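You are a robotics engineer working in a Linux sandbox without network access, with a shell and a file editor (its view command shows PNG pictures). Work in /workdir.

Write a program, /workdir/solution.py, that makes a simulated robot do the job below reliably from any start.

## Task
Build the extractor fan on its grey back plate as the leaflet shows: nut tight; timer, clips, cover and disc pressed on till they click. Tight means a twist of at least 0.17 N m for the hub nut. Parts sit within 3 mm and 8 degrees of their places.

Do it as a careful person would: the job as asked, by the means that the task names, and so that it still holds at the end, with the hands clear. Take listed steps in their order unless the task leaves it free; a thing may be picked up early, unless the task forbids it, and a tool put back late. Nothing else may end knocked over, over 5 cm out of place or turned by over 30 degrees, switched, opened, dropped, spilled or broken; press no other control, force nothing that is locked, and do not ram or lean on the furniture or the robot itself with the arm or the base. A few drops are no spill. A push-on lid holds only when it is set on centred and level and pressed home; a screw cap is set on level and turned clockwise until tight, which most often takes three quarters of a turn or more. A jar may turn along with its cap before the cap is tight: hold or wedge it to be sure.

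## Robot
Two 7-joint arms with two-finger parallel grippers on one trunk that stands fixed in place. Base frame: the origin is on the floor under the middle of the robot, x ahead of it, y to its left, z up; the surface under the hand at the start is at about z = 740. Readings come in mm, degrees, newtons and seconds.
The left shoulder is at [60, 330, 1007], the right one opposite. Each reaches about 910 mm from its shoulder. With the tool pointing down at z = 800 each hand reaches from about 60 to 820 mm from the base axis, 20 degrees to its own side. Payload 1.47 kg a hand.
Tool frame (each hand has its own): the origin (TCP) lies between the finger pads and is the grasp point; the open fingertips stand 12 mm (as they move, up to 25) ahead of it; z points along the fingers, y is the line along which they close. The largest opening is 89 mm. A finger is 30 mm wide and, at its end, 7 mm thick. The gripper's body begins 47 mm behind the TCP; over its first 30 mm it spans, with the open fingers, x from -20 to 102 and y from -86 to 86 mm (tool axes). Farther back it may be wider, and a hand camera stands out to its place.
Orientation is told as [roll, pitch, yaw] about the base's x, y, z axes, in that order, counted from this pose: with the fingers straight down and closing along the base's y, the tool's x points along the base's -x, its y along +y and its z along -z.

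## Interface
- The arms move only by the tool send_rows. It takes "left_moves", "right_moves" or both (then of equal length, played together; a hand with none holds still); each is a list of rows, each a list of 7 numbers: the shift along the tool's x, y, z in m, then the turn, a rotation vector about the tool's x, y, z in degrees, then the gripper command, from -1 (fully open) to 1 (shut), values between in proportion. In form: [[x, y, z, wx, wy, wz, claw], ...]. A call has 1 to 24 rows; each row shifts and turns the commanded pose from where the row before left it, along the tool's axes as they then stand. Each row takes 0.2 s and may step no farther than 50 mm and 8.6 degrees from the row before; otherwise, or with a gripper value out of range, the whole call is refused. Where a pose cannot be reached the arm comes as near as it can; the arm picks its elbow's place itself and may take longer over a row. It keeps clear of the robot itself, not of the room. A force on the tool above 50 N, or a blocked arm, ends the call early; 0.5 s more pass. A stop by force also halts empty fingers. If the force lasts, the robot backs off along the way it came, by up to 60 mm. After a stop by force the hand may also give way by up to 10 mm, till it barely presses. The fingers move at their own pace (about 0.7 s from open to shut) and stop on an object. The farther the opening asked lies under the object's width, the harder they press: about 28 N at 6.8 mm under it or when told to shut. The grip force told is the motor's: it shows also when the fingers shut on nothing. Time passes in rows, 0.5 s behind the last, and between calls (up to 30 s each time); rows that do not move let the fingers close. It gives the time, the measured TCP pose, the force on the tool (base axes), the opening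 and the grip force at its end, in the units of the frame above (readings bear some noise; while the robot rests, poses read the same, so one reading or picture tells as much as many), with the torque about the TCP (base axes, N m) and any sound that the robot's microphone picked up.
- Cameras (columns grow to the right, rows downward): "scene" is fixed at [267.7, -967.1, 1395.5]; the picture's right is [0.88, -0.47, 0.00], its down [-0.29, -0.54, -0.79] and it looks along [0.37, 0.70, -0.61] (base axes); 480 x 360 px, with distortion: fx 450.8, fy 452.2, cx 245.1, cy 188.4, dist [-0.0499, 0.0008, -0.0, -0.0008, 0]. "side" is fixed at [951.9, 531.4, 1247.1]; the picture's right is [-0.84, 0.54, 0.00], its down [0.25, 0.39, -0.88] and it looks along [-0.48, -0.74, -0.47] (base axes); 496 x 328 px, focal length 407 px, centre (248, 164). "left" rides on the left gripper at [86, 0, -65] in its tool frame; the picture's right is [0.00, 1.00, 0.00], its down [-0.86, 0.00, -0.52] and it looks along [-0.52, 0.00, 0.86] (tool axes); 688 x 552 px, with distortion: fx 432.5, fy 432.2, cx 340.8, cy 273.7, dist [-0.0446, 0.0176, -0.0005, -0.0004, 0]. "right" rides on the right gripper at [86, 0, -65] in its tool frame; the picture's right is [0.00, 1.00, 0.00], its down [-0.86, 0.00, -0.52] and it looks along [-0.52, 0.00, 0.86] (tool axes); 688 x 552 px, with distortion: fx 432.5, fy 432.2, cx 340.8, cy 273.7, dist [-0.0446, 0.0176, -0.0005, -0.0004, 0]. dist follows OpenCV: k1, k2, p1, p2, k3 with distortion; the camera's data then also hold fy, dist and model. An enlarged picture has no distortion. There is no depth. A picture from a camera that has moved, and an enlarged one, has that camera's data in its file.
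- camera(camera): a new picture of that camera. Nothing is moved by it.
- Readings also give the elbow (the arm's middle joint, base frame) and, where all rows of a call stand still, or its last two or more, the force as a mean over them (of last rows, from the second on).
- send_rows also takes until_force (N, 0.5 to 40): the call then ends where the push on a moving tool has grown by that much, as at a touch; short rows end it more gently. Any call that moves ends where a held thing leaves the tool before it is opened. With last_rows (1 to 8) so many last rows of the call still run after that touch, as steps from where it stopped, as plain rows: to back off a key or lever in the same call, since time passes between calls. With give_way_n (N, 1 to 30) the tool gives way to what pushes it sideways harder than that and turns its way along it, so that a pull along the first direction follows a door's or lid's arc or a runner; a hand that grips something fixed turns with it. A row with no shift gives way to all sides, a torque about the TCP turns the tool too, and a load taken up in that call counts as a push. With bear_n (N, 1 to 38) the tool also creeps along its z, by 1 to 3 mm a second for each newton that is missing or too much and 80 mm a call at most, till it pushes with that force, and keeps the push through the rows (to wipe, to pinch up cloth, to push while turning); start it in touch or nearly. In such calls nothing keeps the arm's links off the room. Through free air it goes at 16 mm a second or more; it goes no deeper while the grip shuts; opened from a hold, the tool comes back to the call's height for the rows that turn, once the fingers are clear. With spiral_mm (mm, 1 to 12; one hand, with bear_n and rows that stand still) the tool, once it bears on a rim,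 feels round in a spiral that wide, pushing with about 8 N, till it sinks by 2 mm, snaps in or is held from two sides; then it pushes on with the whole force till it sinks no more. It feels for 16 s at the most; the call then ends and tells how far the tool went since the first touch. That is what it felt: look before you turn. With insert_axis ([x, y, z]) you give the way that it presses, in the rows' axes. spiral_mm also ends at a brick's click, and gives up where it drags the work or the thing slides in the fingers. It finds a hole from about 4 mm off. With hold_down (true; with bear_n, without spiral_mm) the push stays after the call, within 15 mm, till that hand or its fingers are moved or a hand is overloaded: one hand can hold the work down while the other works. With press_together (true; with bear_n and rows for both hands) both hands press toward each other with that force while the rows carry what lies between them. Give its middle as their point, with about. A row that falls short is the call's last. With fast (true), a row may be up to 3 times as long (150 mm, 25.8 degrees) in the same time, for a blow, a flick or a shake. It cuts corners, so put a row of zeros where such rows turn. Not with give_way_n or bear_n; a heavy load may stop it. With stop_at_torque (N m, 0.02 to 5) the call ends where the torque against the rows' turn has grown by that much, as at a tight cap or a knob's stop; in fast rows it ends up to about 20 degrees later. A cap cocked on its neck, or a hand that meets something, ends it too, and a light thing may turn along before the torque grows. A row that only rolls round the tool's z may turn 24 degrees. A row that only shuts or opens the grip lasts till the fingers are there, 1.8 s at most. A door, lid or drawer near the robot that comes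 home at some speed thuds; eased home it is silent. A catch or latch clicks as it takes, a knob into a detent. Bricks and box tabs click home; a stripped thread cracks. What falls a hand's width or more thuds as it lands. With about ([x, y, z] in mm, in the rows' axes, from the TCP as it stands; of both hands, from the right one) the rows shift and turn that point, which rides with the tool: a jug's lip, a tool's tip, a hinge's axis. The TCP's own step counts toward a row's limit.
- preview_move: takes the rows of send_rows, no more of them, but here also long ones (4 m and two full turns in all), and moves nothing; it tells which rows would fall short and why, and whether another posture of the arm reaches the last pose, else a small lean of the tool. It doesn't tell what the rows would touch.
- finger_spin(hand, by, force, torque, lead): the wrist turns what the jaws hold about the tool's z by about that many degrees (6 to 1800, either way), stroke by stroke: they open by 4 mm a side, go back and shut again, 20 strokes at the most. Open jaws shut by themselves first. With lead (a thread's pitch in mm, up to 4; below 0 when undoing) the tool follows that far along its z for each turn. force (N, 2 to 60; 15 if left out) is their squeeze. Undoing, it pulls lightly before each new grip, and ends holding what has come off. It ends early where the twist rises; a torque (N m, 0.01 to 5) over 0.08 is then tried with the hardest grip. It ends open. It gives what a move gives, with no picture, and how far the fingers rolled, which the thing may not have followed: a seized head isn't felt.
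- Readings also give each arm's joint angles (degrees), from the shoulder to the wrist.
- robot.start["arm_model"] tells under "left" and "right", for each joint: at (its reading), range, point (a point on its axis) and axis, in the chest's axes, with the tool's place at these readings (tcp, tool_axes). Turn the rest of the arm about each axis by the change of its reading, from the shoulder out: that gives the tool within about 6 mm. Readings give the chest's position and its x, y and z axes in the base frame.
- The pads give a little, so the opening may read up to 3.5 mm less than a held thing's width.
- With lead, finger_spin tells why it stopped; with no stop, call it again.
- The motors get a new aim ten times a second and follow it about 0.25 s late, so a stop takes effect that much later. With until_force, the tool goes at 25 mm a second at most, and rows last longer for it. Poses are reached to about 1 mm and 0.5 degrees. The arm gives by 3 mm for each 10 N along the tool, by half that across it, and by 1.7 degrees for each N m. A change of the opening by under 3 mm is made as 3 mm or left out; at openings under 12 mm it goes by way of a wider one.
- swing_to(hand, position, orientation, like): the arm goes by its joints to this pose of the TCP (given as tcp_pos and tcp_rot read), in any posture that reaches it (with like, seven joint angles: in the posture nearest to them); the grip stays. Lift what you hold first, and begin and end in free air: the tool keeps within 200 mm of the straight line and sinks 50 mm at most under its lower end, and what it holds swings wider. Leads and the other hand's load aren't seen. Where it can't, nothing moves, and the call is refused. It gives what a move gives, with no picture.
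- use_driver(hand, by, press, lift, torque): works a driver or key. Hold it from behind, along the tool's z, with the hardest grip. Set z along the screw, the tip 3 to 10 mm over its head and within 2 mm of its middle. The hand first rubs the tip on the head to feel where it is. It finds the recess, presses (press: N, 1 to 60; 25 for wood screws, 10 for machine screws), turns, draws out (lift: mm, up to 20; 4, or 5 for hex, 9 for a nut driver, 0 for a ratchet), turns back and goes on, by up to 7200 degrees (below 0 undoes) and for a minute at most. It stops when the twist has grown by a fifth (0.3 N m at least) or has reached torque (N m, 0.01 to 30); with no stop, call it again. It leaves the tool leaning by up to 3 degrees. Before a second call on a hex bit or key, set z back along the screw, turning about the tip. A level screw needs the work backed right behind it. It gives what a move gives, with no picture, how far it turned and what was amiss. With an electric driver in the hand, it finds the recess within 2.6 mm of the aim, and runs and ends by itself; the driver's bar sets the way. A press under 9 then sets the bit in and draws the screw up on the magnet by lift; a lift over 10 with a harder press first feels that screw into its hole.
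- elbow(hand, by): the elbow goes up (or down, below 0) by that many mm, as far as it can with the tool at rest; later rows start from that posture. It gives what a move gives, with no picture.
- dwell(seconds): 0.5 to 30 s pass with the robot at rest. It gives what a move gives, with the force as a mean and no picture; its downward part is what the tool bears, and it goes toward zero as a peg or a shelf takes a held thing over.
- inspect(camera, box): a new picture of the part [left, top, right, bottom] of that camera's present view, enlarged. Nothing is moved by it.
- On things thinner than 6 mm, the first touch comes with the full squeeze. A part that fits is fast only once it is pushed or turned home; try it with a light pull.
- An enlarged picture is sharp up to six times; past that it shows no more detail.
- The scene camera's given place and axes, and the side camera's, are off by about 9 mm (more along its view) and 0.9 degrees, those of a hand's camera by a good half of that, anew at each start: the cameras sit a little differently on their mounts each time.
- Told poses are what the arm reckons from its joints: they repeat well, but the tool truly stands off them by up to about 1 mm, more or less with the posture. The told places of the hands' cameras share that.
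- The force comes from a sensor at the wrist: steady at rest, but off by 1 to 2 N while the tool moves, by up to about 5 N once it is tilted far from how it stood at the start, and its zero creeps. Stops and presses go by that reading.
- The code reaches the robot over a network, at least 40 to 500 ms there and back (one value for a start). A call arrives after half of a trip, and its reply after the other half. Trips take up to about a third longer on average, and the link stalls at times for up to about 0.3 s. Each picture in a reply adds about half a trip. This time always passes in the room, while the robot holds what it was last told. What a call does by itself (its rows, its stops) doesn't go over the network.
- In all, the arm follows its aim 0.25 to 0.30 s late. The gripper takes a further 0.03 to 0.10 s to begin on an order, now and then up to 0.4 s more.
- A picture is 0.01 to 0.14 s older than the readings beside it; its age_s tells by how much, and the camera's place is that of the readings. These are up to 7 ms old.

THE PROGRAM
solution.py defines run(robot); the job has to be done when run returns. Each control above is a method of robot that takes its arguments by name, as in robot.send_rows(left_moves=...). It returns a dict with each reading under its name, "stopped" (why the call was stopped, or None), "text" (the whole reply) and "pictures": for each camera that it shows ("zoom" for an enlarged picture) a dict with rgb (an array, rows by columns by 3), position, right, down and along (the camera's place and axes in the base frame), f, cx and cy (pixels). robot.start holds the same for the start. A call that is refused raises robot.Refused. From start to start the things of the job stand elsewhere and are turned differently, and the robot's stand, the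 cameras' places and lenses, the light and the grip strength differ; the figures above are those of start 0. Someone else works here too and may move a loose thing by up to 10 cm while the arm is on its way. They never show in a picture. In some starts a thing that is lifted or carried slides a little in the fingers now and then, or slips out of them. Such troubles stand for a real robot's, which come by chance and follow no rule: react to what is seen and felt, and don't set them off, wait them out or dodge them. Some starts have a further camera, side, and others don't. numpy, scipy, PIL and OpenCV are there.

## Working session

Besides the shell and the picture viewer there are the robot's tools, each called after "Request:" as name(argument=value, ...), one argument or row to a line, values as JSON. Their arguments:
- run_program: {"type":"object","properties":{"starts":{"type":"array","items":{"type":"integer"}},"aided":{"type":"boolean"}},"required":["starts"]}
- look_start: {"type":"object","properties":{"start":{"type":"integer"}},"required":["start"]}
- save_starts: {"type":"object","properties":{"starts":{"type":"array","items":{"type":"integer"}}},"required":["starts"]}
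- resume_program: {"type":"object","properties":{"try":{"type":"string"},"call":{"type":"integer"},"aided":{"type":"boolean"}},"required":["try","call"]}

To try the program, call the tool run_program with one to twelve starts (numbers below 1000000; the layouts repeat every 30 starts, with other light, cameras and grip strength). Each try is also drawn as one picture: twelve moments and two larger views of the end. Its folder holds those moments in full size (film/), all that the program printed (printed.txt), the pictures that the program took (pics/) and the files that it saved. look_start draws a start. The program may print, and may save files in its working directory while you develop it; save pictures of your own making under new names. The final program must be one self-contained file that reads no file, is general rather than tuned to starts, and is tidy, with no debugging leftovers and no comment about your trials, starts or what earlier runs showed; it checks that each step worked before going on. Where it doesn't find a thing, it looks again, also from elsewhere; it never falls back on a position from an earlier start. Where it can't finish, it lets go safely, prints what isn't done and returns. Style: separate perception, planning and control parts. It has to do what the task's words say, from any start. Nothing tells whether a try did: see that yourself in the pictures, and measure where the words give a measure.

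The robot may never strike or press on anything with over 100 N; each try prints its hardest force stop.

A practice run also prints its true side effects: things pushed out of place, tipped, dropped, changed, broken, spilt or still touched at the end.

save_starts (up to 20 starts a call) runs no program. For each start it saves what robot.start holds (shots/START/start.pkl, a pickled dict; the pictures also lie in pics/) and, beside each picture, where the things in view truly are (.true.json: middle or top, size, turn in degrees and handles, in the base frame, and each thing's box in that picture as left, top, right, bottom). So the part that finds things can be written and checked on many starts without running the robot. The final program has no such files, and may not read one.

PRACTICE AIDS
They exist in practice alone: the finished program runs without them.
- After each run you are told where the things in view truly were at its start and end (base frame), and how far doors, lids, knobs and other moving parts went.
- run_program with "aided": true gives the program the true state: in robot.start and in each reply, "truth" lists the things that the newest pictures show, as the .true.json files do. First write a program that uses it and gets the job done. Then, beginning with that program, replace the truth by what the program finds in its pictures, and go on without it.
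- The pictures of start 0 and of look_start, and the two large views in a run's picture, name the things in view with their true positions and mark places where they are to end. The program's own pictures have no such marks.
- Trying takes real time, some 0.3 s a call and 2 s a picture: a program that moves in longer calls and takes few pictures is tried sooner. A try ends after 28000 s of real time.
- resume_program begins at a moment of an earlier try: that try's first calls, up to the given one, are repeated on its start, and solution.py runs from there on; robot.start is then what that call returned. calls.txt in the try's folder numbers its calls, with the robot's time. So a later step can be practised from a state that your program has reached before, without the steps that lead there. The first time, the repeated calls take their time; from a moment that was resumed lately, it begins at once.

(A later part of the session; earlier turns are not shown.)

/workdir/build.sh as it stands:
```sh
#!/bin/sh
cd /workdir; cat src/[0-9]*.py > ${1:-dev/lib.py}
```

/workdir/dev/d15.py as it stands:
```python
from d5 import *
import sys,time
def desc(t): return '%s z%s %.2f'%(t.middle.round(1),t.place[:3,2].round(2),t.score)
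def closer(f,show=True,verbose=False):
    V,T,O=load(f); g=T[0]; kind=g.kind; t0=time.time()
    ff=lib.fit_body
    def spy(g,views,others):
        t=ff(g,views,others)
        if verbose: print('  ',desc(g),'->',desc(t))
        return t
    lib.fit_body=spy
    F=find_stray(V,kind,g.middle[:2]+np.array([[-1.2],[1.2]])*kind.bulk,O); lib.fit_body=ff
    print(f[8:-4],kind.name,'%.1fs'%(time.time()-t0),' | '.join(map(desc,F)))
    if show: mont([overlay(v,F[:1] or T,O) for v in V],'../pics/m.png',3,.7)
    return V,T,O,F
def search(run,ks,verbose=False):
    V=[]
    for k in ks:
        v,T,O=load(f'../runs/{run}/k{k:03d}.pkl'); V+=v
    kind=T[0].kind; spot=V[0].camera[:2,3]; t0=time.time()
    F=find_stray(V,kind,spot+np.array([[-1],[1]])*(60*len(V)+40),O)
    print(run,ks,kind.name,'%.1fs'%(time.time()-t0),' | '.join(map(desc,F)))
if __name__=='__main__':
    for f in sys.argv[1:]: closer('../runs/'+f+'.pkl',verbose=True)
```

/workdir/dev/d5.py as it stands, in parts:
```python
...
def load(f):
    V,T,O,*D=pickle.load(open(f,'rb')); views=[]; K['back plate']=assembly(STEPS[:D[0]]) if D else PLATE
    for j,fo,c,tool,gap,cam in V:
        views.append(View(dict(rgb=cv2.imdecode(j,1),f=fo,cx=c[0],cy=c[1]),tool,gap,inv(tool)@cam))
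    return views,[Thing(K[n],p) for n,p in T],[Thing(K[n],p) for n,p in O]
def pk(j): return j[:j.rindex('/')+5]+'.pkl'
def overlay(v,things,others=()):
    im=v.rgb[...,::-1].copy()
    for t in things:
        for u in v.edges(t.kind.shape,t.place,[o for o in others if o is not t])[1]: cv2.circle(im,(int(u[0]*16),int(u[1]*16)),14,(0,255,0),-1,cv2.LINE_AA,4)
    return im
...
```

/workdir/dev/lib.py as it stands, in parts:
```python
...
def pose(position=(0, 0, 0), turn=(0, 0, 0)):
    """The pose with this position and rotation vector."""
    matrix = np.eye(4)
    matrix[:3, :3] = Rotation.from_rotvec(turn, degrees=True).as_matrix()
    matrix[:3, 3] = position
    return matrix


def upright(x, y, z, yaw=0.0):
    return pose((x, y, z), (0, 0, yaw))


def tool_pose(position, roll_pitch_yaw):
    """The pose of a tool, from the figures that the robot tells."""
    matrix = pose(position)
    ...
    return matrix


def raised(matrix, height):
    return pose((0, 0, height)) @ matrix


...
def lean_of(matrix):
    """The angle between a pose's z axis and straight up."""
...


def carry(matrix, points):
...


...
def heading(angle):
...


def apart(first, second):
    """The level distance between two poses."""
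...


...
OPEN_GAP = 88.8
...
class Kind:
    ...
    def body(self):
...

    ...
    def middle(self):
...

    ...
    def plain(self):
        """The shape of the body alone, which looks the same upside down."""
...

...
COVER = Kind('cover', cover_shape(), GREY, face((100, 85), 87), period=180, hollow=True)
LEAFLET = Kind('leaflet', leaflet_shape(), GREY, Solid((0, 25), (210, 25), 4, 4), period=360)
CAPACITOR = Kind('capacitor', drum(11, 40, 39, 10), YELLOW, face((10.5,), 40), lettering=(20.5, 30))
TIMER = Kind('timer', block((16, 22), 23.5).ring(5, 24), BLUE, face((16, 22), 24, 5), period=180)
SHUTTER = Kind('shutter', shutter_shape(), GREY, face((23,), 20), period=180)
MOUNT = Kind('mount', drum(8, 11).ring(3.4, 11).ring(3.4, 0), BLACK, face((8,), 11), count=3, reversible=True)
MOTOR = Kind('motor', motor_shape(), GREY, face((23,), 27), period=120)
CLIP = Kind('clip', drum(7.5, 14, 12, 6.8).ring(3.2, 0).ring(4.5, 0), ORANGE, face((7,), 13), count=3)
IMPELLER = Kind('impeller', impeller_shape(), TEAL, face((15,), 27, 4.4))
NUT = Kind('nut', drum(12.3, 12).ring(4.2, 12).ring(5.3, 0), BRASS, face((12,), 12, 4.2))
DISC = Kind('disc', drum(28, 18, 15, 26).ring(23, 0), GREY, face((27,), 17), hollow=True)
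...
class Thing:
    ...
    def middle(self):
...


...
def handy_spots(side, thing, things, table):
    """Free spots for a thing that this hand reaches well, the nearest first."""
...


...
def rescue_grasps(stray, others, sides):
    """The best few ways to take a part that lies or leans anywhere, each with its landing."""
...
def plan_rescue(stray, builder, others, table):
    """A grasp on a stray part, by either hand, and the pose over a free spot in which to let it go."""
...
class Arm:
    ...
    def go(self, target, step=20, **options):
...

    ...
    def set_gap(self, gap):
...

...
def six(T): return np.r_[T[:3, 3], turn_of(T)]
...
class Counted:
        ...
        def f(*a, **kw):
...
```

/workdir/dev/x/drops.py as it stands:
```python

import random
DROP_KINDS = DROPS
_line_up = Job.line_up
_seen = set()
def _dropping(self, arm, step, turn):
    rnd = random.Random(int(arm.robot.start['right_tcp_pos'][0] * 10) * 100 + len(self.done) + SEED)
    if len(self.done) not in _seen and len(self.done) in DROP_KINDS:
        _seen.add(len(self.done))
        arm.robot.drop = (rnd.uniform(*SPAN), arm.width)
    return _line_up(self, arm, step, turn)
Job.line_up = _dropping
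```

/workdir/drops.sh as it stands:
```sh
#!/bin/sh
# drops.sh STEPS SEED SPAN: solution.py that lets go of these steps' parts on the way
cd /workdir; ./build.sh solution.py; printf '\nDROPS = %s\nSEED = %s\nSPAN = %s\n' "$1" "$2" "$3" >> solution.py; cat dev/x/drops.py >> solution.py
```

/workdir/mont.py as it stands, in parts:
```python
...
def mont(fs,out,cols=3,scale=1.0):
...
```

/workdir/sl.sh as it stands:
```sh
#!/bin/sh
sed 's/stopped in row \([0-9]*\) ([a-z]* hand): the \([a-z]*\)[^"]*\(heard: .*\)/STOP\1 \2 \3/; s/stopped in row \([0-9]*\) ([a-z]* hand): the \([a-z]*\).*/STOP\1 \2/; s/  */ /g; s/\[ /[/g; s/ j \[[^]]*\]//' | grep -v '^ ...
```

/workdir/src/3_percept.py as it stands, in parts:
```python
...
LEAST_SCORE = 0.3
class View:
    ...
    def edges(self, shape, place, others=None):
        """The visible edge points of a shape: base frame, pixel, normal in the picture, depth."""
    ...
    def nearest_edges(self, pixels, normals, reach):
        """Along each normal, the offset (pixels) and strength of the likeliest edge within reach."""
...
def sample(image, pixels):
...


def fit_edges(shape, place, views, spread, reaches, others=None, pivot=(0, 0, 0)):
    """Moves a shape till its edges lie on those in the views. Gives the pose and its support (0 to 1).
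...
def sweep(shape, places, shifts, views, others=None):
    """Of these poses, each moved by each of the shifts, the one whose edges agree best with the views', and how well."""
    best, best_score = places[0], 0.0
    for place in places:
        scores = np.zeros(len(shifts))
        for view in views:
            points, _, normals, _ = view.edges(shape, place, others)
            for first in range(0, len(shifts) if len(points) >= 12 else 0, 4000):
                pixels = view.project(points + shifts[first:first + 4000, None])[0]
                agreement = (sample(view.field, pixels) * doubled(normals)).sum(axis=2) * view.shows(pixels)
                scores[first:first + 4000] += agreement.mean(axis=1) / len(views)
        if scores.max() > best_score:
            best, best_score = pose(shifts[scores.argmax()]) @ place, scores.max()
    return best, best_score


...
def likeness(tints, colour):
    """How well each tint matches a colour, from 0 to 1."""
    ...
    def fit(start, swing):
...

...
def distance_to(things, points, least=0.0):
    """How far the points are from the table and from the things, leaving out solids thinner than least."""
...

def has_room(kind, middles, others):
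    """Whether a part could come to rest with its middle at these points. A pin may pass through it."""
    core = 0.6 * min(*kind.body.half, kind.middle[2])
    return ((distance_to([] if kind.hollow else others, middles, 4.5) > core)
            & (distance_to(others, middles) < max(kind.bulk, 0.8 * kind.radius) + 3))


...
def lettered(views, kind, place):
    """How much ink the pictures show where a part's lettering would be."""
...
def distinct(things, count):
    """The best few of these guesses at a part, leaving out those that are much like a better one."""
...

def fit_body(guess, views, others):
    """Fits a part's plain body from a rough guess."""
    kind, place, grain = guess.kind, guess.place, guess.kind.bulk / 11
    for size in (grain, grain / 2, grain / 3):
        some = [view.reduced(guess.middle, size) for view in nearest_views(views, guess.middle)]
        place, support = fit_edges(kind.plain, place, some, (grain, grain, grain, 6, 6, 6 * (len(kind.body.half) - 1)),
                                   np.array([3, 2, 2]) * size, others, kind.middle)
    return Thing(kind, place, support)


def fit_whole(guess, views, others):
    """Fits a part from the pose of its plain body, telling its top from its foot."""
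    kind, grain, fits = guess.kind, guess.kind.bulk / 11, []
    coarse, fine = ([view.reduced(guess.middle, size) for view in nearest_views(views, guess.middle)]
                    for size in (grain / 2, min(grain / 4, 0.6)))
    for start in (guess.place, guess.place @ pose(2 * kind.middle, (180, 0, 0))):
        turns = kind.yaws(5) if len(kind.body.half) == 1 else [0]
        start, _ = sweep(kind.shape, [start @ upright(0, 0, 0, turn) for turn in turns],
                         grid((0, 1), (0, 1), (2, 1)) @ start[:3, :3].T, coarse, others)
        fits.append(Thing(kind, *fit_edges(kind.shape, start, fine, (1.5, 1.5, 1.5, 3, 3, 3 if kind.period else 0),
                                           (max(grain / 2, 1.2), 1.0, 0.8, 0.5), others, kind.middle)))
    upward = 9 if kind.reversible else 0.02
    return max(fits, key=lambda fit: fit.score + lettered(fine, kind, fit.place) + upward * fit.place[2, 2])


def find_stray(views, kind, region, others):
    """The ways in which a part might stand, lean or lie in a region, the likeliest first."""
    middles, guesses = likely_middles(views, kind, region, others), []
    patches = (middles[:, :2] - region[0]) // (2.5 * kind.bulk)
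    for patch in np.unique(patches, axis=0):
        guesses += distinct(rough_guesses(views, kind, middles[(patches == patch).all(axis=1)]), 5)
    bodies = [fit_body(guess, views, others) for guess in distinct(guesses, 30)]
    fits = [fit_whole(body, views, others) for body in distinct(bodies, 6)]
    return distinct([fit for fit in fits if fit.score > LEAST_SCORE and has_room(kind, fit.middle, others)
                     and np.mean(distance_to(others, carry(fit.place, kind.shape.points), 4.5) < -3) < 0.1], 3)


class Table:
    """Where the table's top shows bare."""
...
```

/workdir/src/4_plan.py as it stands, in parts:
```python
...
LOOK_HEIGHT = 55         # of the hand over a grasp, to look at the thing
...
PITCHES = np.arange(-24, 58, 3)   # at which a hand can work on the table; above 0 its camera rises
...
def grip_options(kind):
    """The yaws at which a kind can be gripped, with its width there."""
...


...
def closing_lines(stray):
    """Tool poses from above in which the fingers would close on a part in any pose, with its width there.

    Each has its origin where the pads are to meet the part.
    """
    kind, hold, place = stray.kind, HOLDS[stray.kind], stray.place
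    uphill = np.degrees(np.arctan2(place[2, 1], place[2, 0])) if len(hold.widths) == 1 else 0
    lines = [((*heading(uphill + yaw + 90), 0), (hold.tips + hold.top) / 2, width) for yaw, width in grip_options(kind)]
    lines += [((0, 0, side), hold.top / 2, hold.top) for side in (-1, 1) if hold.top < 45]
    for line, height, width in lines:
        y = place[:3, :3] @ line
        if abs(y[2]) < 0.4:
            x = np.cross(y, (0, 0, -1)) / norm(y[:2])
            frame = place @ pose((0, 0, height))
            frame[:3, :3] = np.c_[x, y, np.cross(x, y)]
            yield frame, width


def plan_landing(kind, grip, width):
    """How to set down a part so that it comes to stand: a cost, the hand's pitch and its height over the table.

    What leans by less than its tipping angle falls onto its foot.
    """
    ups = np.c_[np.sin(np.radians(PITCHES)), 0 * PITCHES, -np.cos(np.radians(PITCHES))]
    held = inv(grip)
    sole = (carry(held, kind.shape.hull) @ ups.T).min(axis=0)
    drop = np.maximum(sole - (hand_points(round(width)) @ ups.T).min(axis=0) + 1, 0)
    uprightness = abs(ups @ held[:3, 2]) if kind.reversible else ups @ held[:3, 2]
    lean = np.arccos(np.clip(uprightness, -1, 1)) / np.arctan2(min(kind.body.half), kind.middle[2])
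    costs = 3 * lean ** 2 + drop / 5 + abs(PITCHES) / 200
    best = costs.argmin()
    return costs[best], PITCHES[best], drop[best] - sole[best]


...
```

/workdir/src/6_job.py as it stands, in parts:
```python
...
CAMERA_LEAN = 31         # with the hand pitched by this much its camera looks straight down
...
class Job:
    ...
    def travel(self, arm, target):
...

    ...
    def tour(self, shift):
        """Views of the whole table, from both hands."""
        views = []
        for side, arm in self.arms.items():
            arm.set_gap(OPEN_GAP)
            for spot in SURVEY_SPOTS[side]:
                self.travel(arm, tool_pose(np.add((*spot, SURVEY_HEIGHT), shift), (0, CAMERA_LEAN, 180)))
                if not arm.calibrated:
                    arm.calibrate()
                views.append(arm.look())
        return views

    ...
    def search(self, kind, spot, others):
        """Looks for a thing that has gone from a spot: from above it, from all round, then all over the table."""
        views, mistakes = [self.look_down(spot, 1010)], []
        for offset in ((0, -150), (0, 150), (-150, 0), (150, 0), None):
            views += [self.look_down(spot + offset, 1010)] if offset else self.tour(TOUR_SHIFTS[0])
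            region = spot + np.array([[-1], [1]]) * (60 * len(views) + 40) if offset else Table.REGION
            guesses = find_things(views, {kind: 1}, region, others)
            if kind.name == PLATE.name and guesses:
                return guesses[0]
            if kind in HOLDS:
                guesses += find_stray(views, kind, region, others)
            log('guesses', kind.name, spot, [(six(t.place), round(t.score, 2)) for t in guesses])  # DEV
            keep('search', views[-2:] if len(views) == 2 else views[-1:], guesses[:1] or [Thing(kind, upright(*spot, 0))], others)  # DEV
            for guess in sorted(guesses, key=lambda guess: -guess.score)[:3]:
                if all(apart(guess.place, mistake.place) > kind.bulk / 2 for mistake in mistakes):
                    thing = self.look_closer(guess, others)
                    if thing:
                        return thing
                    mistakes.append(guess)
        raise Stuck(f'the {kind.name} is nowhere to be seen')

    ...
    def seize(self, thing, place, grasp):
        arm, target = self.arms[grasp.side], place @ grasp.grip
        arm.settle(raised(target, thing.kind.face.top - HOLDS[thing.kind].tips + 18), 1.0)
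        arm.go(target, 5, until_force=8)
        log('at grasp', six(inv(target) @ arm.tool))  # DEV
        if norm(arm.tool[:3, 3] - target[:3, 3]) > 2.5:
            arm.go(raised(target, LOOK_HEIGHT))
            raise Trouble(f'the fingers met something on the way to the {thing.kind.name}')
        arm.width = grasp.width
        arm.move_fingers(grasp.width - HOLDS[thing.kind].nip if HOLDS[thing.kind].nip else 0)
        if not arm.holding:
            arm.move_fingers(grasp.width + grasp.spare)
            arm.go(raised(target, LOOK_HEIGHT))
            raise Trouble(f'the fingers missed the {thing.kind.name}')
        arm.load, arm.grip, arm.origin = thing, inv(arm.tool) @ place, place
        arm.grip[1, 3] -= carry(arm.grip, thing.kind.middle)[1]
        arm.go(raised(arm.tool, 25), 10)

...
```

```bash
cd /workdir; python3 mont.py 2 0.42 runs/040_start7/k026_*.jpg runs/040_start7/k03[35]_closer*.jpg runs/040_start7/k005_closer*.jpg runs/040_start2/k050*.jpg runs/040_start2/k054*.jpg runs/040_start2/k006*.jpg runs/040_start2/k043*.jpg; grep -A9 -m1 '^rescue' runs/040_start7/log.txt | ./sl.sh 200
```

```text
rescue left 2.68 22 12 [415.42 -230.62 772.66 12.57 155.55 -2.67] to [390. -140. 741.33 8.9 4.16 -159.67] 6.93 57.0
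 . 158.9 r [300.1 -440.4 1059.7] [0. 0. -179.7] F [-0.2 -0.3 -0.3] T -0.01 g 88.8 0.0
 . 164.9 l [374.6 -8.4 910.2] [0.1 -15.4 42.4] F [-0.1 -0.1 0.2] T -0.01 g 33.7 0.1
 . 168.3 l [415.9 -231.4 828.4] [0. -24.1 -9.2] F [0.1 -0.1 -0.1] T -0.01 g 33.7 0.1
 . 169.9 l [416.1 -230.8 811.4] [0. -24.1 -9.2] F [-0.1 -0.2 -0.3] T 0.01 g 33.7 0.0
 . 172.5 l [415.7 -231.6 775. ] [-0.2 -24. -9.2] F [-0.3 -0.2 2.5] T -0.04 g 33.7 0.1
at grasp [-1.35 -0.92 -1.96 0.18 -0. -0.04]
 . 174.1 l [414.7 -229.4 825.5] [0. -24. -9.2] F [0.2 -0.1 0. ] T -0.01 g 33.7 0.0
TROUBLE the fingers met something on the way to the capacitor
 . 180.1 l [332.6 216.6 996.3] [-0.1 -7.1 108.2] F [-0.2 -0.5 0.2] T 0.0 g 33.7 0.2
```

View /workdir/pics/m.png

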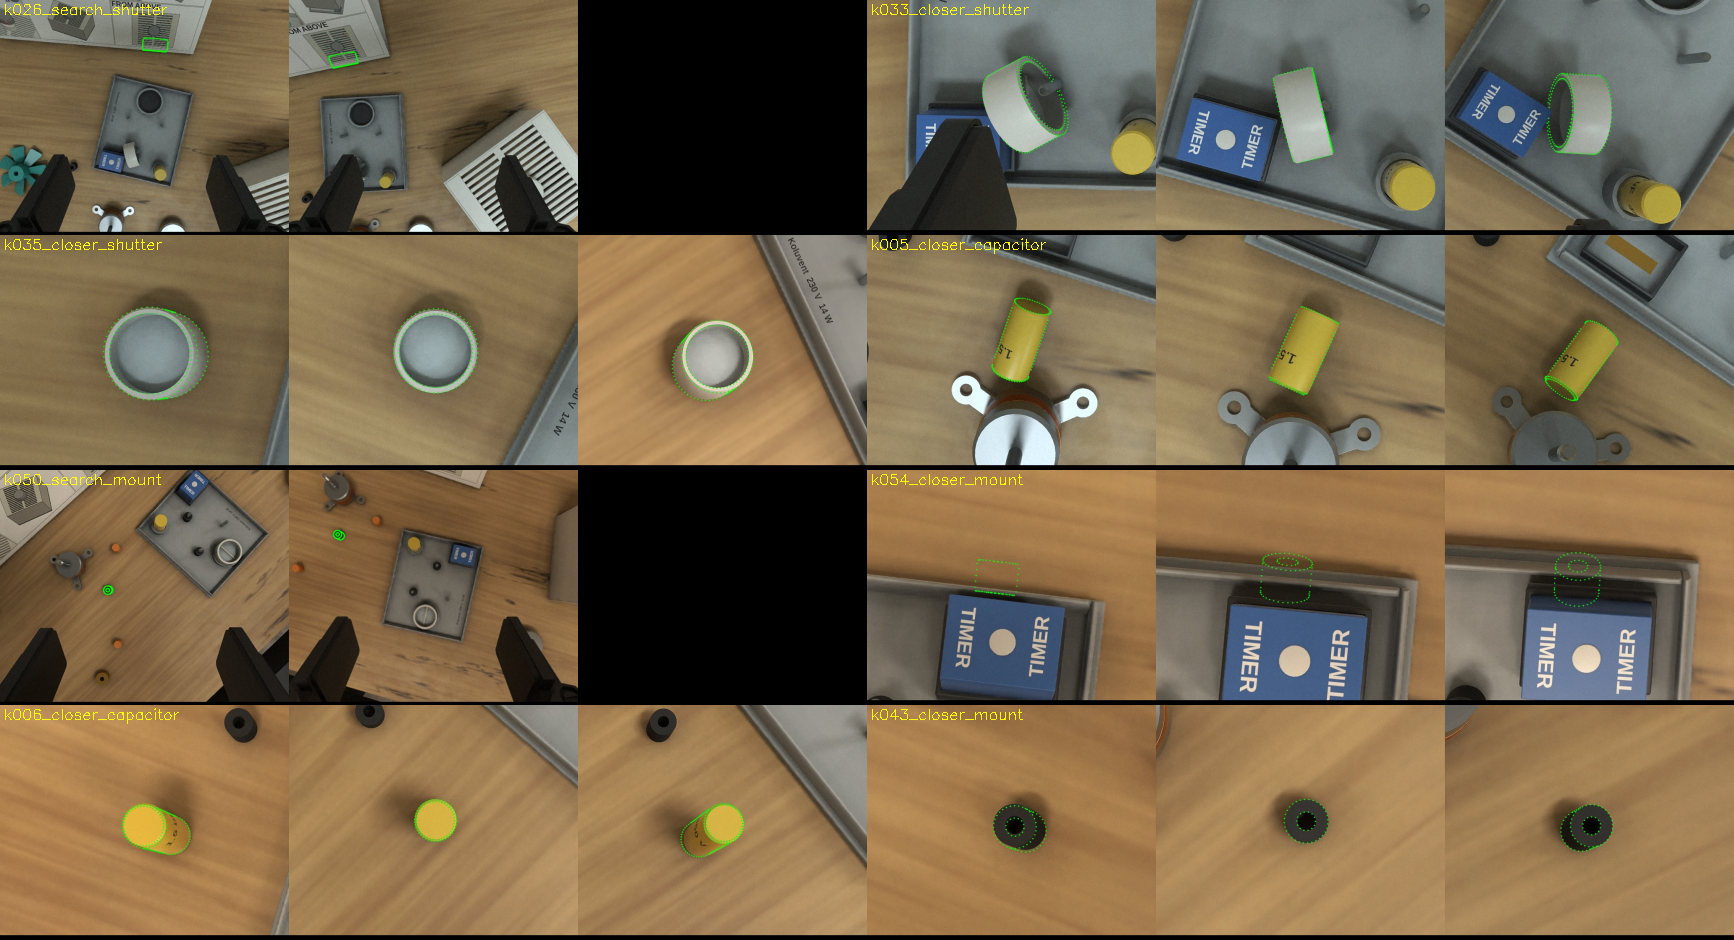

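```bash
cd /workdir; python3 - <<'P'
import sys; sys.path.insert(0,'dev'); from ed import *
sub('3_percept.py',
 ("""            for first in range(0, len(shifts) if len(points) >= 12 else 0, 4000):
""","""            shares = (normals @ inv(normals.T @ normals + np.eye(2)) * normals).sum(axis=1) / 2
            for first in range(0, len(shifts) if len(points) >= 12 else 0, 4000):
"""),
 ("scores[first:first + 4000] += agreement.mean(axis=1) / len(views)","scores[first:first + 4000] += agreement @ shares / len(views)"),
 ('''    """Of these poses, each moved by each of the shifts, the one whose edges agree best with the views', and how well."""''',
  '''    """Of these poses, each moved by each of the shifts, the one whose edges agree best with the views'.

    Gives it with its score, in which the edges of each direction count alike.
    """'''),
 ("""def fit_body(guess""",'''def plausibility(kind, place, views, others):
    """How well the views show a part's body: its colour, and its edges in their worst direction."""
    scores = []
    for view in views:
        _, pixels, normals, depths = view.edges(kind.plain, place, others)
        if len(pixels) >= 20:
            offsets, strengths = view.nearest_edges(pixels, normals, 3)
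            weights = strengths ** 2 / (strengths ** 2 + 3 ** 2) * np.exp(-(offsets / 1.5) ** 2)
            shares = np.linalg.eigvals(inv(normals.T @ normals + np.eye(2)) @ (normals.T * weights) @ normals).real
            within = pixels.mean(axis=0) + np.multiply.outer((0.4, 0.6, 0.8), pixels - pixels.mean(axis=0))
            scores.append(shares.min() * min(1.0, likeness(sample(view.tints, within), kind.colour).mean() / 0.5))
    return np.mean(scores) if len(scores) > 1 else 0.0


def fit_body(guess'''),
 ("""        place, support = fit_edges(kind.plain, place, some, (grain, grain, grain, 6, 6, 6 * (len(kind.body.half) - 1)),
                                   np.array([3, 2, 2]) * size, others, kind.middle)
    return Thing(kind, place, support)
""","""        place, _ = fit_edges(kind.plain, place, some, (grain, grain, grain, 6, 6, 6 * (len(kind.body.half) - 1)),
                             np.array([3, 2, 2]) * size, others, kind.middle)
    return Thing(kind, place, plausibility(kind, place, some, others))
"""),
 ("""    return max(fits, key=lambda fit: fit.score + lettered(fine, kind, fit.place) + upward * fit.place[2, 2])
""","""    best = max(fits, key=lambda fit: fit.score + lettered(fine, kind, fit.place) + upward * fit.place[2, 2])
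    return replace(best, score=guess.score)
"""),
 ("""    bodies = [fit_body(guess, views, others) for guess in distinct(guesses, 30)]
    fits = [fit_whole(body, views, others) for body in distinct(bodies, 6)]
    return distinct([fit for fit in fits if fit.score > LEAST_SCORE and has_room(kind, fit.middle, others)
                     and np.mean(distance_to(others, carry(fit.place, kind.shape.points), 4.5) < -3) < 0.1], 3)
""","""    bodies = [fit_body(guess, views, others) for guess in distinct(guesses, 40)]
    bodies = [body for body in bodies if body.score > LEAST_SCORE and has_room(kind, body.middle, others)
              and np.mean(distance_to(others, carry(body.place, kind.plain.points), 4.5) < -3) < 0.1]
    return [fit_whole(body, views, others) for body in distinct(bodies, 4)]
"""))
P
./build.sh; cd dev; cat > d20.py <<'P'
from d15 import *
import re
from multiprocessing import Pool
lib.LEAST_SCORE=0.1
def one(f):
    V,T,O=load(f); g=T[0]; kind=g.kind; t0=time.time()
    F=find_stray(V,kind,g.middle[:2]+np.array([[-1.2],[1.2]])*kind.bulk,O)
    return '%s %s %s'%(f[8:11]+f[17:-4],kind.name[:5],' | '.join('%d,%d,%d L%d %.2f'%(*t.middle,lean_of(t.place),t.score) for t in F[:2]))
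if __name__=='__main__':
    fs=[pk(j) for a in sys.argv[1:] for j in sorted(glob.glob('../runs/'+a+'_closer*.jpg'))]
    with Pool(2) as p:
        L=p.map(one,fs)
    for i in range(0,len(L),2): print(''.join(l.ljust(85) for l in L[i:i+2]))
P
time python3 d20.py '037*/k*' '038_start7/k00*' '038_start2/k*' '040_start7/k0[0-3]*' '040_start2/k0[0-6]*'
```

```text
0377/k005 capac 431,-248,751 L88 0.74 | 433,-249,761 L121 0.35                       0377/k007 capac 431,-248,750 L88 0.73 | 429,-249,761 L43 0.41                        
0387/k004 capac 437,-299,751 L87 0.72 | 437,-301,757 L52 0.42                        0387/k006 capac 361,-156,750 L88 0.78 | 358,-151,764 L154 0.44                       
0387/k008 capac 527,-141,759 L178 0.63                                               0382/k004 capac 531,-138,771 L146 0.68 | 531,-151,772 L26 0.42                       
0382/k006 capac 469,-46,751 L88 0.81 | 465,-50,764 L157 0.41                         0382/k008 capac 450,-60,759 L1 0.75 | 460,-60,762 L30 0.25                           
0382/k010 capac 464,-45,752 L94 0.73 | 464,-45,758 L58 0.44                          0407/k005 capac 421,-231,750 L87 0.75 | 423,-231,761 L122 0.40                       
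0407/k007 capac 422,-231,750 L87 0.76 | 423,-231,763 L124 0.38                       0407/k009 capac 422,-231,750 L88 0.75 | 423,-231,760 L120 0.40                       
0407/k011 capac 389,-139,759 L1 0.82                                                 0407/k019 timer 500,-164,753 L1 0.72 | 499,-169,755 L23 0.71                         
0407/k027 shutt 733,-302,809 L87 0.56 | 721,-288,816 L87 0.45                        0407/k028 shutt 730,-234,812 L43 0.23                                                
0407/k029 shutt 730,-155,801 L25 0.22                                                0407/k031 shutt                                                                      
0407/k033 shutt 509,-267,765 L91 0.72 | 508,-265,769 L139 0.39                       0407/k035 shutt 588,-137,750 L177 0.71                                               
0407/k037 shutt 588,-137,750 L177 0.71                                               0407/k039 shutt 588,-137,750 L177 0.70                                               
0402/k004 capac 526,-154,771 L25 0.78 | 521,-143,772 L26 0.38                        0402/k006 capac 449,-58,759 L1 0.74 | 441,-62,762 L24 0.28                           
0402/k007 capac 449,-58,760 L1 0.65 | 449,-59,762 L50 0.30                           0402/k016 timer 482,-81,753 L0 0.80 | 482,-83,766 L137 0.47                          
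0402/k024 shutt 365,-67,750 L0 0.80                                                  0402/k032 mount 498,-160,750 L0 0.63 | 498,-158,747 L42 0.35                         
0402/k034 mount 489,-79,746 L0 0.67                                                  0402/k042 mount 560,-267,775 L75 0.16 | 561,-267,776 L7 0.16                         
0402/k043 mount 514,-20,746 L0 0.57 | 515,-19,746 L26 0.32                           0402/k051 mount 547,-153,748 L71 0.23 | 548,-158,746 L27 0.16                        
0402/k052 mount 505,-210,761 L0 0.44 | 505,-214,758 L26 0.24                         0402/k054 mount 559,-237,771 L79 0.16 | 559,-237,778 L77 0.15                        
0402/k055 mount 556,-280,756 L89 0.27 | 558,-266,756 L77 0.18                        0402/k056 mount 560,-233,779 L89 0.15 | 560,-235,780 L0 0.15                         
0402/k058 mount 561,-238,770 L22 0.16 | 558,-237,778 L67 0.13                        0402/k059 mount 556,-236,752 L26 0.21 | 558,-237,778 L67 0.14                        
0402/k061 mount 380,-292,748 L30 0.20 | 376,-292,759 L79 0.10                        0402/k063 mount 174,-401,747 L41 0.11                                                
0402/k064 mount                                                                      0402/k066 mount 549,-155,749 L12 0.16 | 548,-156,747 L33 0.13                        
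0402/k067 mount 505,-210,760 L0 0.42 | 504,-207,759 L28 0.22                         0402/k068 mount 373,-227,776 L73 0.13 | 386,-208,768 L84 0.12                        
real	0m45.834s
user	1m25.549s
sys	0m0.234s
```

```bash
cd /workdir; grep -h 'found leaflet' runs/040*/log.txt; cd dev; python3 - <<'P'
from d15 import *
V,T,O,F=closer('../runs/040_start7/k027.pkl',show=False)
L=[o for o in O if o.kind is LEAFLET]; print(carry(inv(L[0].place),F[0].middle), distance_to(O,F[0].middle,4.5), np.mean(distance_to(O, carry(F[0].place, SHUTTER.plain.points), 4.5) < -3))
ims=[overlay(v,F[:1],[]) for v in V]
V,T,O,F=closer('../runs/040_start7/k019.pkl',show=False,verbose=True)
ims+=[overlay(v,F[1:2],[]) for v in V]
mont(ims,'../pics/m.png',3,.5)
P
```

```text
found leaflet [687.02 -38.04 739.94  -0.    -0.   -91.68] 0.83
found leaflet [ 720.15 -159.87  739.95    0.      0.    -88.89] 0.67
040_start7/k027 shutter 3.9s [ 733.3 -302.6  809.5] z[-0.06 -1.    0.04] 0.56 | [ 721.  -288.7  816.8] z[ 1.   -0.03  0.04] 0.45
[142.97  10.4   69.56] 13.754019527861345 0.026785714285714284
   [ 500.  -164.2  756.9] z[ 0.   -0.26  0.97] 0.57 -> [ 500.1 -163.5  752.7] z[-0.01 -0.07  1.  ] 0.72
   [ 500.  -164.2  756.9] z[0.11 0.23 0.97] 0.54 -> [ 499.1 -169.3  755.7] z[0.07 0.38 0.92] 0.71
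   [ 506.  -164.2  756.9] z[-0.5   0.    0.87] 0.49 -> [ 508.3 -164.7  751.7] z[-0.53  0.03  0.85] 0.44
   [ 500.  -164.2  756.9] z[ 0.97 -0.26  0.  ] 0.46 -> [ 499.8 -166.1  760.4] z[ 0.92 -0.38 -0.02] 0.35
   [ 500.  -164.2  768.7] z[0.13 0.7  0.71] 0.44 -> [ 499.9 -166.1  768.8] z[0.13 0.67 0.73] 0.60
040_start7/k019 timer 4.6s [ 500.  -164.2  753.1] z[-0.01 -0.02  1.  ] 0.72 | [ 499.1 -169.2  755.3] z[0.07 0.39 0.92] 0.71 | [ 502.8 -166.9  759.1] z[ 0.94 -0.35  0.03] 0.35
```

View /workdir/pics/m.png

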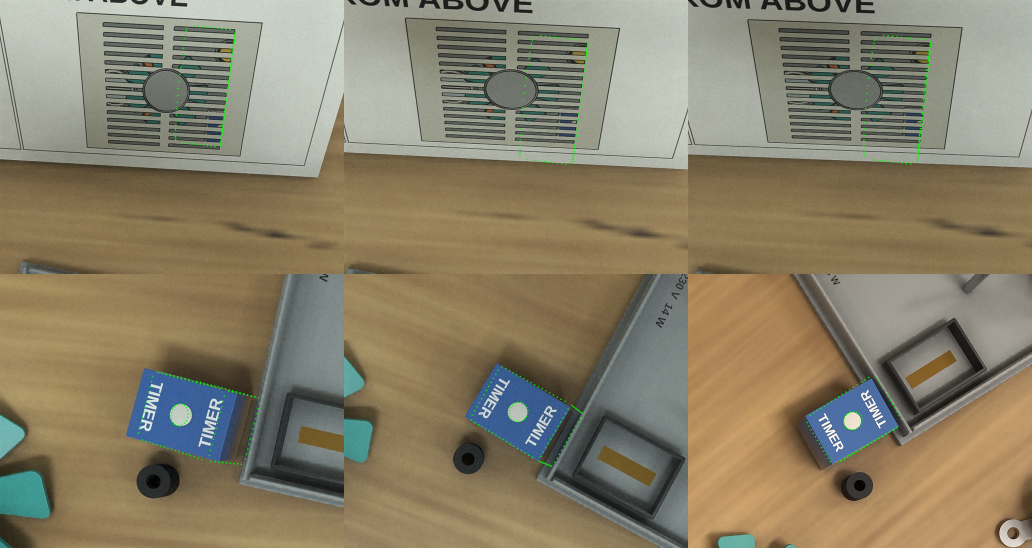

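```bash
cd /workdir; python3 - <<'P'
import sys; sys.path.insert(0,'dev'); from ed import *
sub('3_percept.py',
 ("""    return replace(best, score=guess.score)
""","""    return replace(best, score=np.sqrt(best.score * guess.score))
"""),
 ("""            & (distance_to(others, middles) < max(kind.bulk, 0.8 * kind.radius) + 3))
""","""            & (distance_to(supports(others), middles) < max(kind.bulk, 0.8 * kind.radius) + 3))


def rests(thing, others):
    \"\"\"Whether a part in this pose touches the table or a thing, and is not sunk into either.\"\"\"
    sunk = np.mean(distance_to(others, carry(thing.place, thing.kind.plain.points), 4.5) < -3)
    return (has_room(thing.kind, thing.middle, others) and sunk < 0.1
            and distance_to(supports(others), carry(thing.place, thing.kind.shape.hull)).min() < 6)
"""),
 ("def has_room(", '''def supports(things):
    return [thing for thing in things if thing.kind is not LEAFLET]


def has_room('''),
 ("""    bodies = [body for body in bodies if body.score > LEAST_SCORE and has_room(kind, body.middle, others)
              and np.mean(distance_to(others, carry(body.place, kind.plain.points), 4.5) < -3) < 0.1]
    return [fit_whole(body, views, others) for body in distinct(bodies, 4)]
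""","""    bodies = [body for body in bodies if body.score > LEAST_SCORE and has_room(kind, body.middle, others)]
    fits = [fit_whole(body, views, others) for body in distinct(bodies, 6)]
    return distinct([fit for fit in fits if rests(fit, others)], 4)
"""))
P
./build.sh; cd dev; python3 d20.py '038_start7/k00*' '038_start2/k*' '040_start7/k0[1-3]*' '040_start2/k0[0-4]*' '040_start2/k052'; python3 - <<'P'
from d15 import *
lib.LEAST_SCORE=.3
search('040_start2',[50]);search('040_start2',[50,53]);search('040_start7',[26]);search('040_start7',[26,30]);search('040_start7',[3]); search('040_start7',[3,4]); search('040_start2',[41]);search('040_start2',[31])
P
```

```text
0387/k004 capac 437,-299,751 L87 0.69 | 437,-301,757 L52 0.40                        0387/k006 capac 361,-156,750 L88 0.74 | 358,-151,764 L154 0.45                       
0387/k008 capac 527,-141,759 L178 0.57                                               0382/k004 capac 531,-138,771 L146 0.65 | 531,-151,772 L26 0.37                       
0382/k006 capac 469,-46,751 L88 0.74 | 465,-50,764 L157 0.42                         0382/k008 capac 450,-60,759 L1 0.63 | 460,-60,762 L30 0.23                           
0382/k010 capac 464,-45,752 L94 0.67 | 464,-45,758 L58 0.40                          0407/k011 capac 389,-139,759 L1 0.70                                                 
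0407/k019 timer 500,-164,753 L1 0.74 | 502,-166,759 L88 0.29                         0407/k027 shutt 714,-271,764 L75 0.22                                                
0407/k028 shutt 713,-232,766 L75 0.15                                                0407/k029 shutt                                                                      
0407/k031 shutt                                                                      0407/k033 shutt 509,-267,765 L91 0.66 | 508,-265,769 L139 0.34                       
0407/k035 shutt 588,-137,750 L177 0.66                                               0407/k037 shutt 588,-137,750 L177 0.66                                               
0407/k039 shutt 588,-137,750 L177 0.65                                               0402/k004 capac 526,-154,771 L25 0.72 | 521,-143,772 L26 0.30                        
0402/k006 capac 449,-58,759 L1 0.60 | 441,-62,762 L24 0.25                           0402/k007 capac 449,-58,760 L1 0.61 | 449,-59,762 L50 0.30                           
0402/k016 timer 482,-81,753 L0 0.78 | 482,-83,766 L137 0.44                          0402/k024 shutt 365,-67,750 L0 0.74                                                  
0402/k032 mount 498,-160,750 L0 0.62                                                 0402/k034 mount 489,-79,746 L0 0.65                                                  
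0402/k042 mount 560,-267,775 L75 0.22 | 562,-271,777 L36 0.19                        0402/k043 mount 514,-20,746 L0 0.59 | 515,-19,746 L26 0.32                           
0402/k052 mount 505,-210,761 L0 0.42 | 505,-207,760 L35 0.25                         
040_start2 [50] mount 10.3s [508.3  -4.7 750.2] z[0.57 0.82 0.06] 0.65 | [ 504.2 -208.6  759.3] z[-0.11  0.46  0.88] 0.64 | [509.7  -2.5 746.7] z[-0.24 -0.42  0.87] 0.53
040_start2 [50, 53] mount 17.5s [508.7  -4.2 748.7] z[0.55 0.83 0.02] 0.69 | [ 504.4 -208.6  759.9] z[-0.07  0.44  0.9 ] 0.58 | [ 442.7 -178.4  758.7] z[0.08 0.5  0.86] 0.51 | [509.6  -2.7 747.3] z[-0.32 -0.39  0.86] 0.50
040_start7 [26] shutter 13.6s [ 643.3 -258.7  779.1] z[ 0.94 -0.19  0.29] 0.41 | [ 647.6 -248.8  762.4] z[ 0.93 -0.2   0.3 ] 0.40 | [ 633.6 -345.9  764.1] z[ 0.94 -0.23  0.26] 0.38 | [ 502.7 -326.7  802. ] z[ 0.13 -0.88  0.46] 0.36
040_start7 [26, 30] shutter 20.5s [ 510.  -268.6  766.4] z[ 0.38 -0.92  0.13] 0.51 | [ 508.6 -264.4  767.5] z[ 0.45 -0.61  0.65] 0.34 | [ 483.5 -484.3  847.3] z[-0.41 -0.24  0.88] 0.32 | [ 481.6 -485.3  846.8] z[-0.87 -0.48  0.13] 0.31
040_start7 [3] capacitor 0.1s 
040_start7 [3, 4] capacitor 2.8s [ 421.4 -230.9  751.9] z[-0.98  0.14  0.15] 0.71 | [ 421.  -231.3  756.8] z[ 0.72 -0.19  0.66] 0.35
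040_start2 [41] mount 10.9s [514.9 -20.5 747.4] z[-0.03 -0.06  1.  ] 0.78 | [ 504.2 -211.6  759.7] z[-0.09 -0.12  0.99] 0.62 | [ 546.5 -136.8  753.3] z[0.97 0.14 0.18] 0.50 | [514.3 -20.7 747.7] z[0.57 0.21 0.79] 0.46
040_start2 [31] mount 11.5s [ 499.5 -159.7  750.7] z[-0.01 -0.05  1.  ] 0.86 | [ 377.9 -290.2  756.4] z[-0.95  0.01  0.32] 0.56 | [ 546.6 -136.8  757.2] z[-0.09  0.86  0.51] 0.44 | [ 558.9 -277.7  757. ] z[0.76 0.57 0.31] 0.42
```

```bash
cd /workdir/dev; cat > d21.py <<'P'
from d15 import *
def table_of(run):
    st=pickle.load(open(glob.glob(f'../runs/{run}/s_0_*.pkl')[0],'rb')); table=Table.__new__(Table); table.room=st['room'].astype(float); return table
def plan(f):
    V,T,O=load(f'../runs/{f}.pkl'); table=table_of(f.split('/')[0]); t0=time.time()
    G=rescue_grasps(T[0],O,['right','left']); print(len(G),len(handy_spots('right',T[0],O,table)))
    for g,l in G[:4]: print(g.side,round(g.cost,1),g.width,g.spare,six(inv(g.grip)).round(),np.round(l,1))
    g,l=plan_rescue(T[0],'right',O,table)
    if g: print(round(time.time()-t0,1),g.side,round(g.cost,1),six(l).round(),lean_of(l).round(),(180-lean_of(l@g.grip)).round())
    return T[0],O,table
if __name__=='__main__':
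    for f in sys.argv[1:]: plan(f)
P
python3 d21.py 040_start7/k035
```

```text
0 72
```

```bash
cd /workdir; python3 - <<'P'
import sys; sys.path.insert(0,'dev'); from ed import *
sub('4_plan.py',
 ("""    lines = [((*heading(uphill + yaw + 90), 0), (hold.tips + hold.top) / 2, width) for yaw, width in grip_options(kind)]
    lines += [((0, 0, side), hold.top / 2, hold.top) for side in (-1, 1) if hold.top < 45]
""","""    usual, compact = (hold.tips + hold.top) / 2, kind.radius < 30
    lines = [((*heading(uphill + yaw + 90), 0), height, width) for yaw, width in grip_options(kind)
             for height in ((usual, hold.top - usual) if compact else (usual,))]
    lines += [((0, 0, side), hold.top / 2, hold.top) for side in (-1, 1) if compact]
"""))
sub('6_job.py',
 ("""        arm.set_gap(OPEN_GAP)
        self.travel(arm, tool_pose((*position, height), (0, CAMERA_LEAN, bearing + 180)))
""","""        arm.set_gap(OPEN_GAP)
        self.travel(arm, tool_pose((max(position[0], 280), position[1], height), (0, CAMERA_LEAN, bearing + 180)))
"""),
 ("""            for guess in sorted(guesses, key=lambda guess: -guess.score)[:3]:
                if all(apart(guess.place, mistake.place) > kind.bulk / 2 for mistake in mistakes):
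""","""            for guess in sorted(guesses, key=lambda guess: -guess.score):
                if guess.score > 0.7 - 0.1 * len(views) and all(norm(guess.middle - mistake.middle) > kind.bulk / 2
                                                                for mistake in mistakes):
"""),
 ("> 2.5:\n            arm.go(raised(target, LOOK_HEIGHT))","> 4:\n            arm.go(raised(target, LOOK_HEIGHT))"))
P
./build.sh; cd dev; time python3 d21.py 040_start7/k035 040_start7/k033 040_start7/k005 038_start2/k008 038_start7/k004; python3 - <<'P'
from d21 import *
V,T,O=load('../runs/040_start2/k043.pkl'); table=table_of('040_start2'); O=[o for o in O if o.kind.name in('back plate','cover','leaflet')]
for kind in (MOUNT,CLIP,NUT,DISC,TIMER,MOTOR,IMPELLER,COVER):
  for tilt in (90,180) if kind.radius<30 else (25,70,):
    p=upright(480,0,0,37)@pose(turn=(tilt,0,0)); p=raised(p,740-carry(p,kind.shape.hull)[:,2].min()); t0=time.time()
    g,l=plan_rescue(Thing(kind,p),'right',[o for o in O if o.kind is not kind],table)
    print(kind.name,tilt,'%.1fs'%(time.time()-t0),(g.side,round(float(g.cost),1),g.width,six(inv(g.grip)).round().tolist(),'lean',int(lean_of(l)),'pitch',int(180-lean_of(l@g.grip)),'drop %.1f'%(carry(l,kind.shape.hull)[:,2].min()-740)) if g else None)
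P
```

```text
61 72
right 7.4 46 12 [   4.   -0.    9.  -39.    4. -165.] [57.  26.9]
left 7.4 46 12 [   4.   -0.    9.  -39.    4. -165.] [57.  26.9]
right 7.4 46 12 [  4.   0.   9.  40.   2. 171.] [57.  26.9]
left 7.4 46 12 [  4.   0.   9.  40.   2. 171.] [57.  26.9]
1.9 right 7.4 [ 590. -140.  765.  -85.   72.   86.] 97.0 57.0
61 72
right 1.5 46 12 [-15.   0.  16. -98.  60. -82.] [57.  30.4]
right 1.6 46 12 [ -14.   -0.   19. -108.   66.  -72.] [57.  26.7]
right 1.7 46 12 [ -9.  -0.  16. -98.  60. -82.] [54.  27.3]
right 1.7 46 12 [  -8.    0.   19. -108.   66.  -72.] [45.  28.5]
1.5 right 1.5 [ 590. -140.  749.  -13.   31.  170.] 22.0 57.0
61 131
left 2.7 22 12 [-14.   0.  32. 145.  19.  91.] [57.  30.7]
left 3.1 22 12 [-17.   0.  26. 134.  18. 105.] [57.  31.6]
left 3.1 22 12 [-16.   0.  24. 134.  18. 105.] [57.  30.1]
left 3.2 22 12 [-23.  -0.  26. 134.  18. 105.] [57.  36.6]
1.5 left 2.7 [ 390. -140.  741.    9.    4. -160.] 7.0 57.0
61 210
right 34.1 22 12 [-10.  -0.   6.  20.  20.  88.] [57. 28.]
left 34.1 22 12 [-10.  -0.   6.  20.  20.  88.] [57. 28.]
right 34.2 22 12 [-10.  -0.   6.  23.  18. 103.] [57. 28.]
left 34.2 22 12 [-10.  -0.   6.  23.  18. 103.] [57. 28.]
1.4 right 34.1 [450. -60. 756. -94. -30.  26.] 98.0 57.0
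47 132
right 29.5 40 12 [ 12. -20.  18. -90.   0.   0.] [ 0.  28.6]
right 29.8 40 12 [ 12. -20.  18. -90.   9.   9.] [ 0.  28.5]
right 29.9 40 12 [ 12. -20.  20. -90.   0.   0.] [ 0.  31.1]
right 30.0 40 12 [  6. -20.  20. -90.   0.   0.] [ 0.  31.1]
4.1 right 29.5 [ 390. -140.  751.   89.  -12.  -12.] 90.0 0.0
mount 90 0.5s ('right', 2.4, 16, [-8.0, 0.0, 19.0, -69.0, -69.0, 69.0], 'lean', 146, 'pitch', 57, 'drop 0.0')
mount 180 0.8s ('right', 0.8, 16, [0.0, 0.0, 17.0, -0.0, -0.0, 60.0], 'lean', 179, 'pitch', 0, 'drop 0.0')
clip 90 0.5s ('right', 2.6, 15, [-14.0, -0.0, 21.0, -69.0, 69.0, -69.0], 'lean', 32, 'pitch', 57, 'drop 0.1')
clip 180 1.2s ('right', 16.7, 15, [10.0, 0.0, 16.0, 13.0, 22.0, 59.0], 'lean', 99, 'pitch', 57, 'drop 17.8')
nut 90 0.4s ('right', 1.6, 24.4, [-14.0, -0.0, 15.0, -69.0, 69.0, -69.0], 'lean', 32, 'pitch', 57, 'drop 0.9')
nut 180 1.2s ('right', 11.8, 24.4, [10.0, 0.0, 17.0, 16.0, 20.0, 74.0], 'lean', 99, 'pitch', 57, 'drop 12.8')
disc 90 0.4s ('right', 0.8, 56, [-11.0, -0.0, 14.0, -78.0, 78.0, -63.0], 'lean', 20, 'pitch', 56, 'drop 0.0')
disc 180 0.9s ('right', 7.0, 56, [9.0, 0.0, 9.0, 13.0, 22.0, 59.0], 'lean', 99, 'pitch', 57, 'drop 0.0')
timer 90 0.3s ('right', 0.9, 32, [-16.0, -0.0, 22.0, -87.0, 87.0, -56.0], 'lean', 9, 'pitch', 57, 'drop 0.0')
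timer 180 0.4s ('right', 10.9, 32, [-2.0, 0.0, 9.0, 19.0, 19.0, 89.0], 'lean', 99, 'pitch', 57, 'drop 0.0')
motor 25 0.6s ('right', 0.1, 48, [8.0, 0.0, 30.0, -113.0, -113.0, 25.0], 'lean', 3, 'pitch', 21, 'drop 0.0')
motor 70 0.7s ('right', 0.7, 48, [-23.0, 0.0, 20.0, -84.0, 84.0, -59.0], 'lean', 13, 'pitch', 57, 'drop 0.0')
impeller 25 6.4s ('right', 1.2, 30, [0.0, 0.0, 43.0, -127.0, -127.0, 1.0], 'lean', 1, 'pitch', 0, 'drop 0.0')
impeller 70 3.9s ('right', 1.6, 30, [-33.0, 0.0, 26.0, -84.0, 84.0, -59.0], 'lean', 13, 'pitch', 57, 'drop 0.0')
cover 25 3.2s ('right', 0.9, 44, [2.0, 0.0, 113.0, -127.0, -127.0, 1.0], 'lean', 1, 'pitch', 0, 'drop 0.0')
cover 70 2.9s ('right', 1.0, 44, [-102.0, -0.0, 46.0, -84.0, 84.0, -59.0], 'lean', 13, 'pitch', 56, 'drop 0.0')
real	0m10.785s
user	0m10.908s
sys	0m0.068s
```

```bash
cd /workdir; python3 - <<'P'
import sys; sys.path.insert(0,'dev'); from ed import *
sub('4_plan.py',
 ("""    lean = np.arccos(np.clip(uprightness, -1, 1)) / np.arctan2(min(kind.body.half), kind.middle[2])
    costs = 3 * lean ** 2 + drop / 5 + abs(PITCHES) / 200
""","""    lean, tipping = np.arccos(np.clip(uprightness, -1, 1)), np.arctan2(min(kind.body.half), kind.middle[2])
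    overturned = np.maximum(lean - np.pi / 2, 0) / (np.pi / 2 - tipping)
    costs = 3 * np.minimum(lean / tipping, 1.5) ** 2 + 3 * overturned ** 2 + drop / 5 + abs(PITCHES) / 200
"""),
 ("""    What leans by less than its tipping angle falls onto its foot.
""","""    What leans by less than its tipping angle falls onto its foot. What is upside down is first laid on its side.
"""))
P
./build.sh; cd dev; python3 - <<'P'
from d21 import *
V,T,O=load('../runs/040_start2/k043.pkl'); table=table_of('040_start2'); O=[o for o in O if o.kind.name in('back plate','cover','leaflet')]
for kind in (CAPACITOR,SHUTTER,CLIP,NUT,DISC,TIMER):
  for tilt in (90,180):
    p=upright(480,0,0,37)@pose(turn=(tilt,0,0)); p=raised(p,740-carry(p,kind.shape.hull)[:,2].min()); t0=time.time()
    g,l=plan_rescue(Thing(kind,p),'right',[o for o in O if o.kind is not kind],table)
    print(kind.name,tilt,(g.side,round(float(g.cost),1),g.width,carry(inv(g.grip),kind.middle).round().tolist(),'lean',int(lean_of(l)),'pitch',int(180-lean_of(l@g.grip)),'drop %.1f'%(carry(l,kind.shape.hull)[:,2].min()-740)) if g else None)
P
cd ..; ./drops.sh "range(5,14)" 0 "(0.3, 0.9)"
```

```text
capacitor 90 ('right', 2.1, 22, [3.0, -0.0, 23.0], 'lean', 9, 'pitch', 57, 'drop 0.0')
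capacitor 180 ('right', 7.6, 22, [2.0, 0.0, 24.0], 'lean', 111, 'pitch', 57, 'drop 0.0')
shutter 90 ('right', 0.8, 46, [-5.0, -0.0, 15.0], 'lean', 20, 'pitch', 56, 'drop 0.0')
shutter 180 ('right', 8.1, 46, [8.0, 0.0, 18.0], 'lean', 99, 'pitch', 57, 'drop 0.0')
clip 90 ('right', 2.6, 15, [-8.0, -0.0, 21.0], 'lean', 32, 'pitch', 57, 'drop 0.1')
clip 180 ('right', 10.3, 15, [-12.0, 0.0, 19.0], 'lean', 123, 'pitch', 57, 'drop 0.0')
nut 90 ('right', 1.6, 24.4, [-8.0, -0.0, 15.0], 'lean', 32, 'pitch', 57, 'drop 0.9')
nut 180 ('right', 11.6, 24.4, [6.0, 0.0, 23.0], 'lean', 111, 'pitch', 57, 'drop 6.8')
disc 90 ('right', 0.8, 56, [-3.0, -0.0, 13.0], 'lean', 20, 'pitch', 56, 'drop 0.0')
disc 180 ('right', 8.0, 56, [12.0, 0.0, 16.0], 'lean', 99, 'pitch', 57, 'drop 0.0')
timer 90 ('right', 0.9, 32, [-5.0, -0.0, 17.0], 'lean', 9, 'pitch', 57, 'drop 0.0')
timer 180 ('right', 7.6, 32, [2.0, 0.0, 20.0], 'lean', 99, 'pitch', 57, 'drop 0.0')
```

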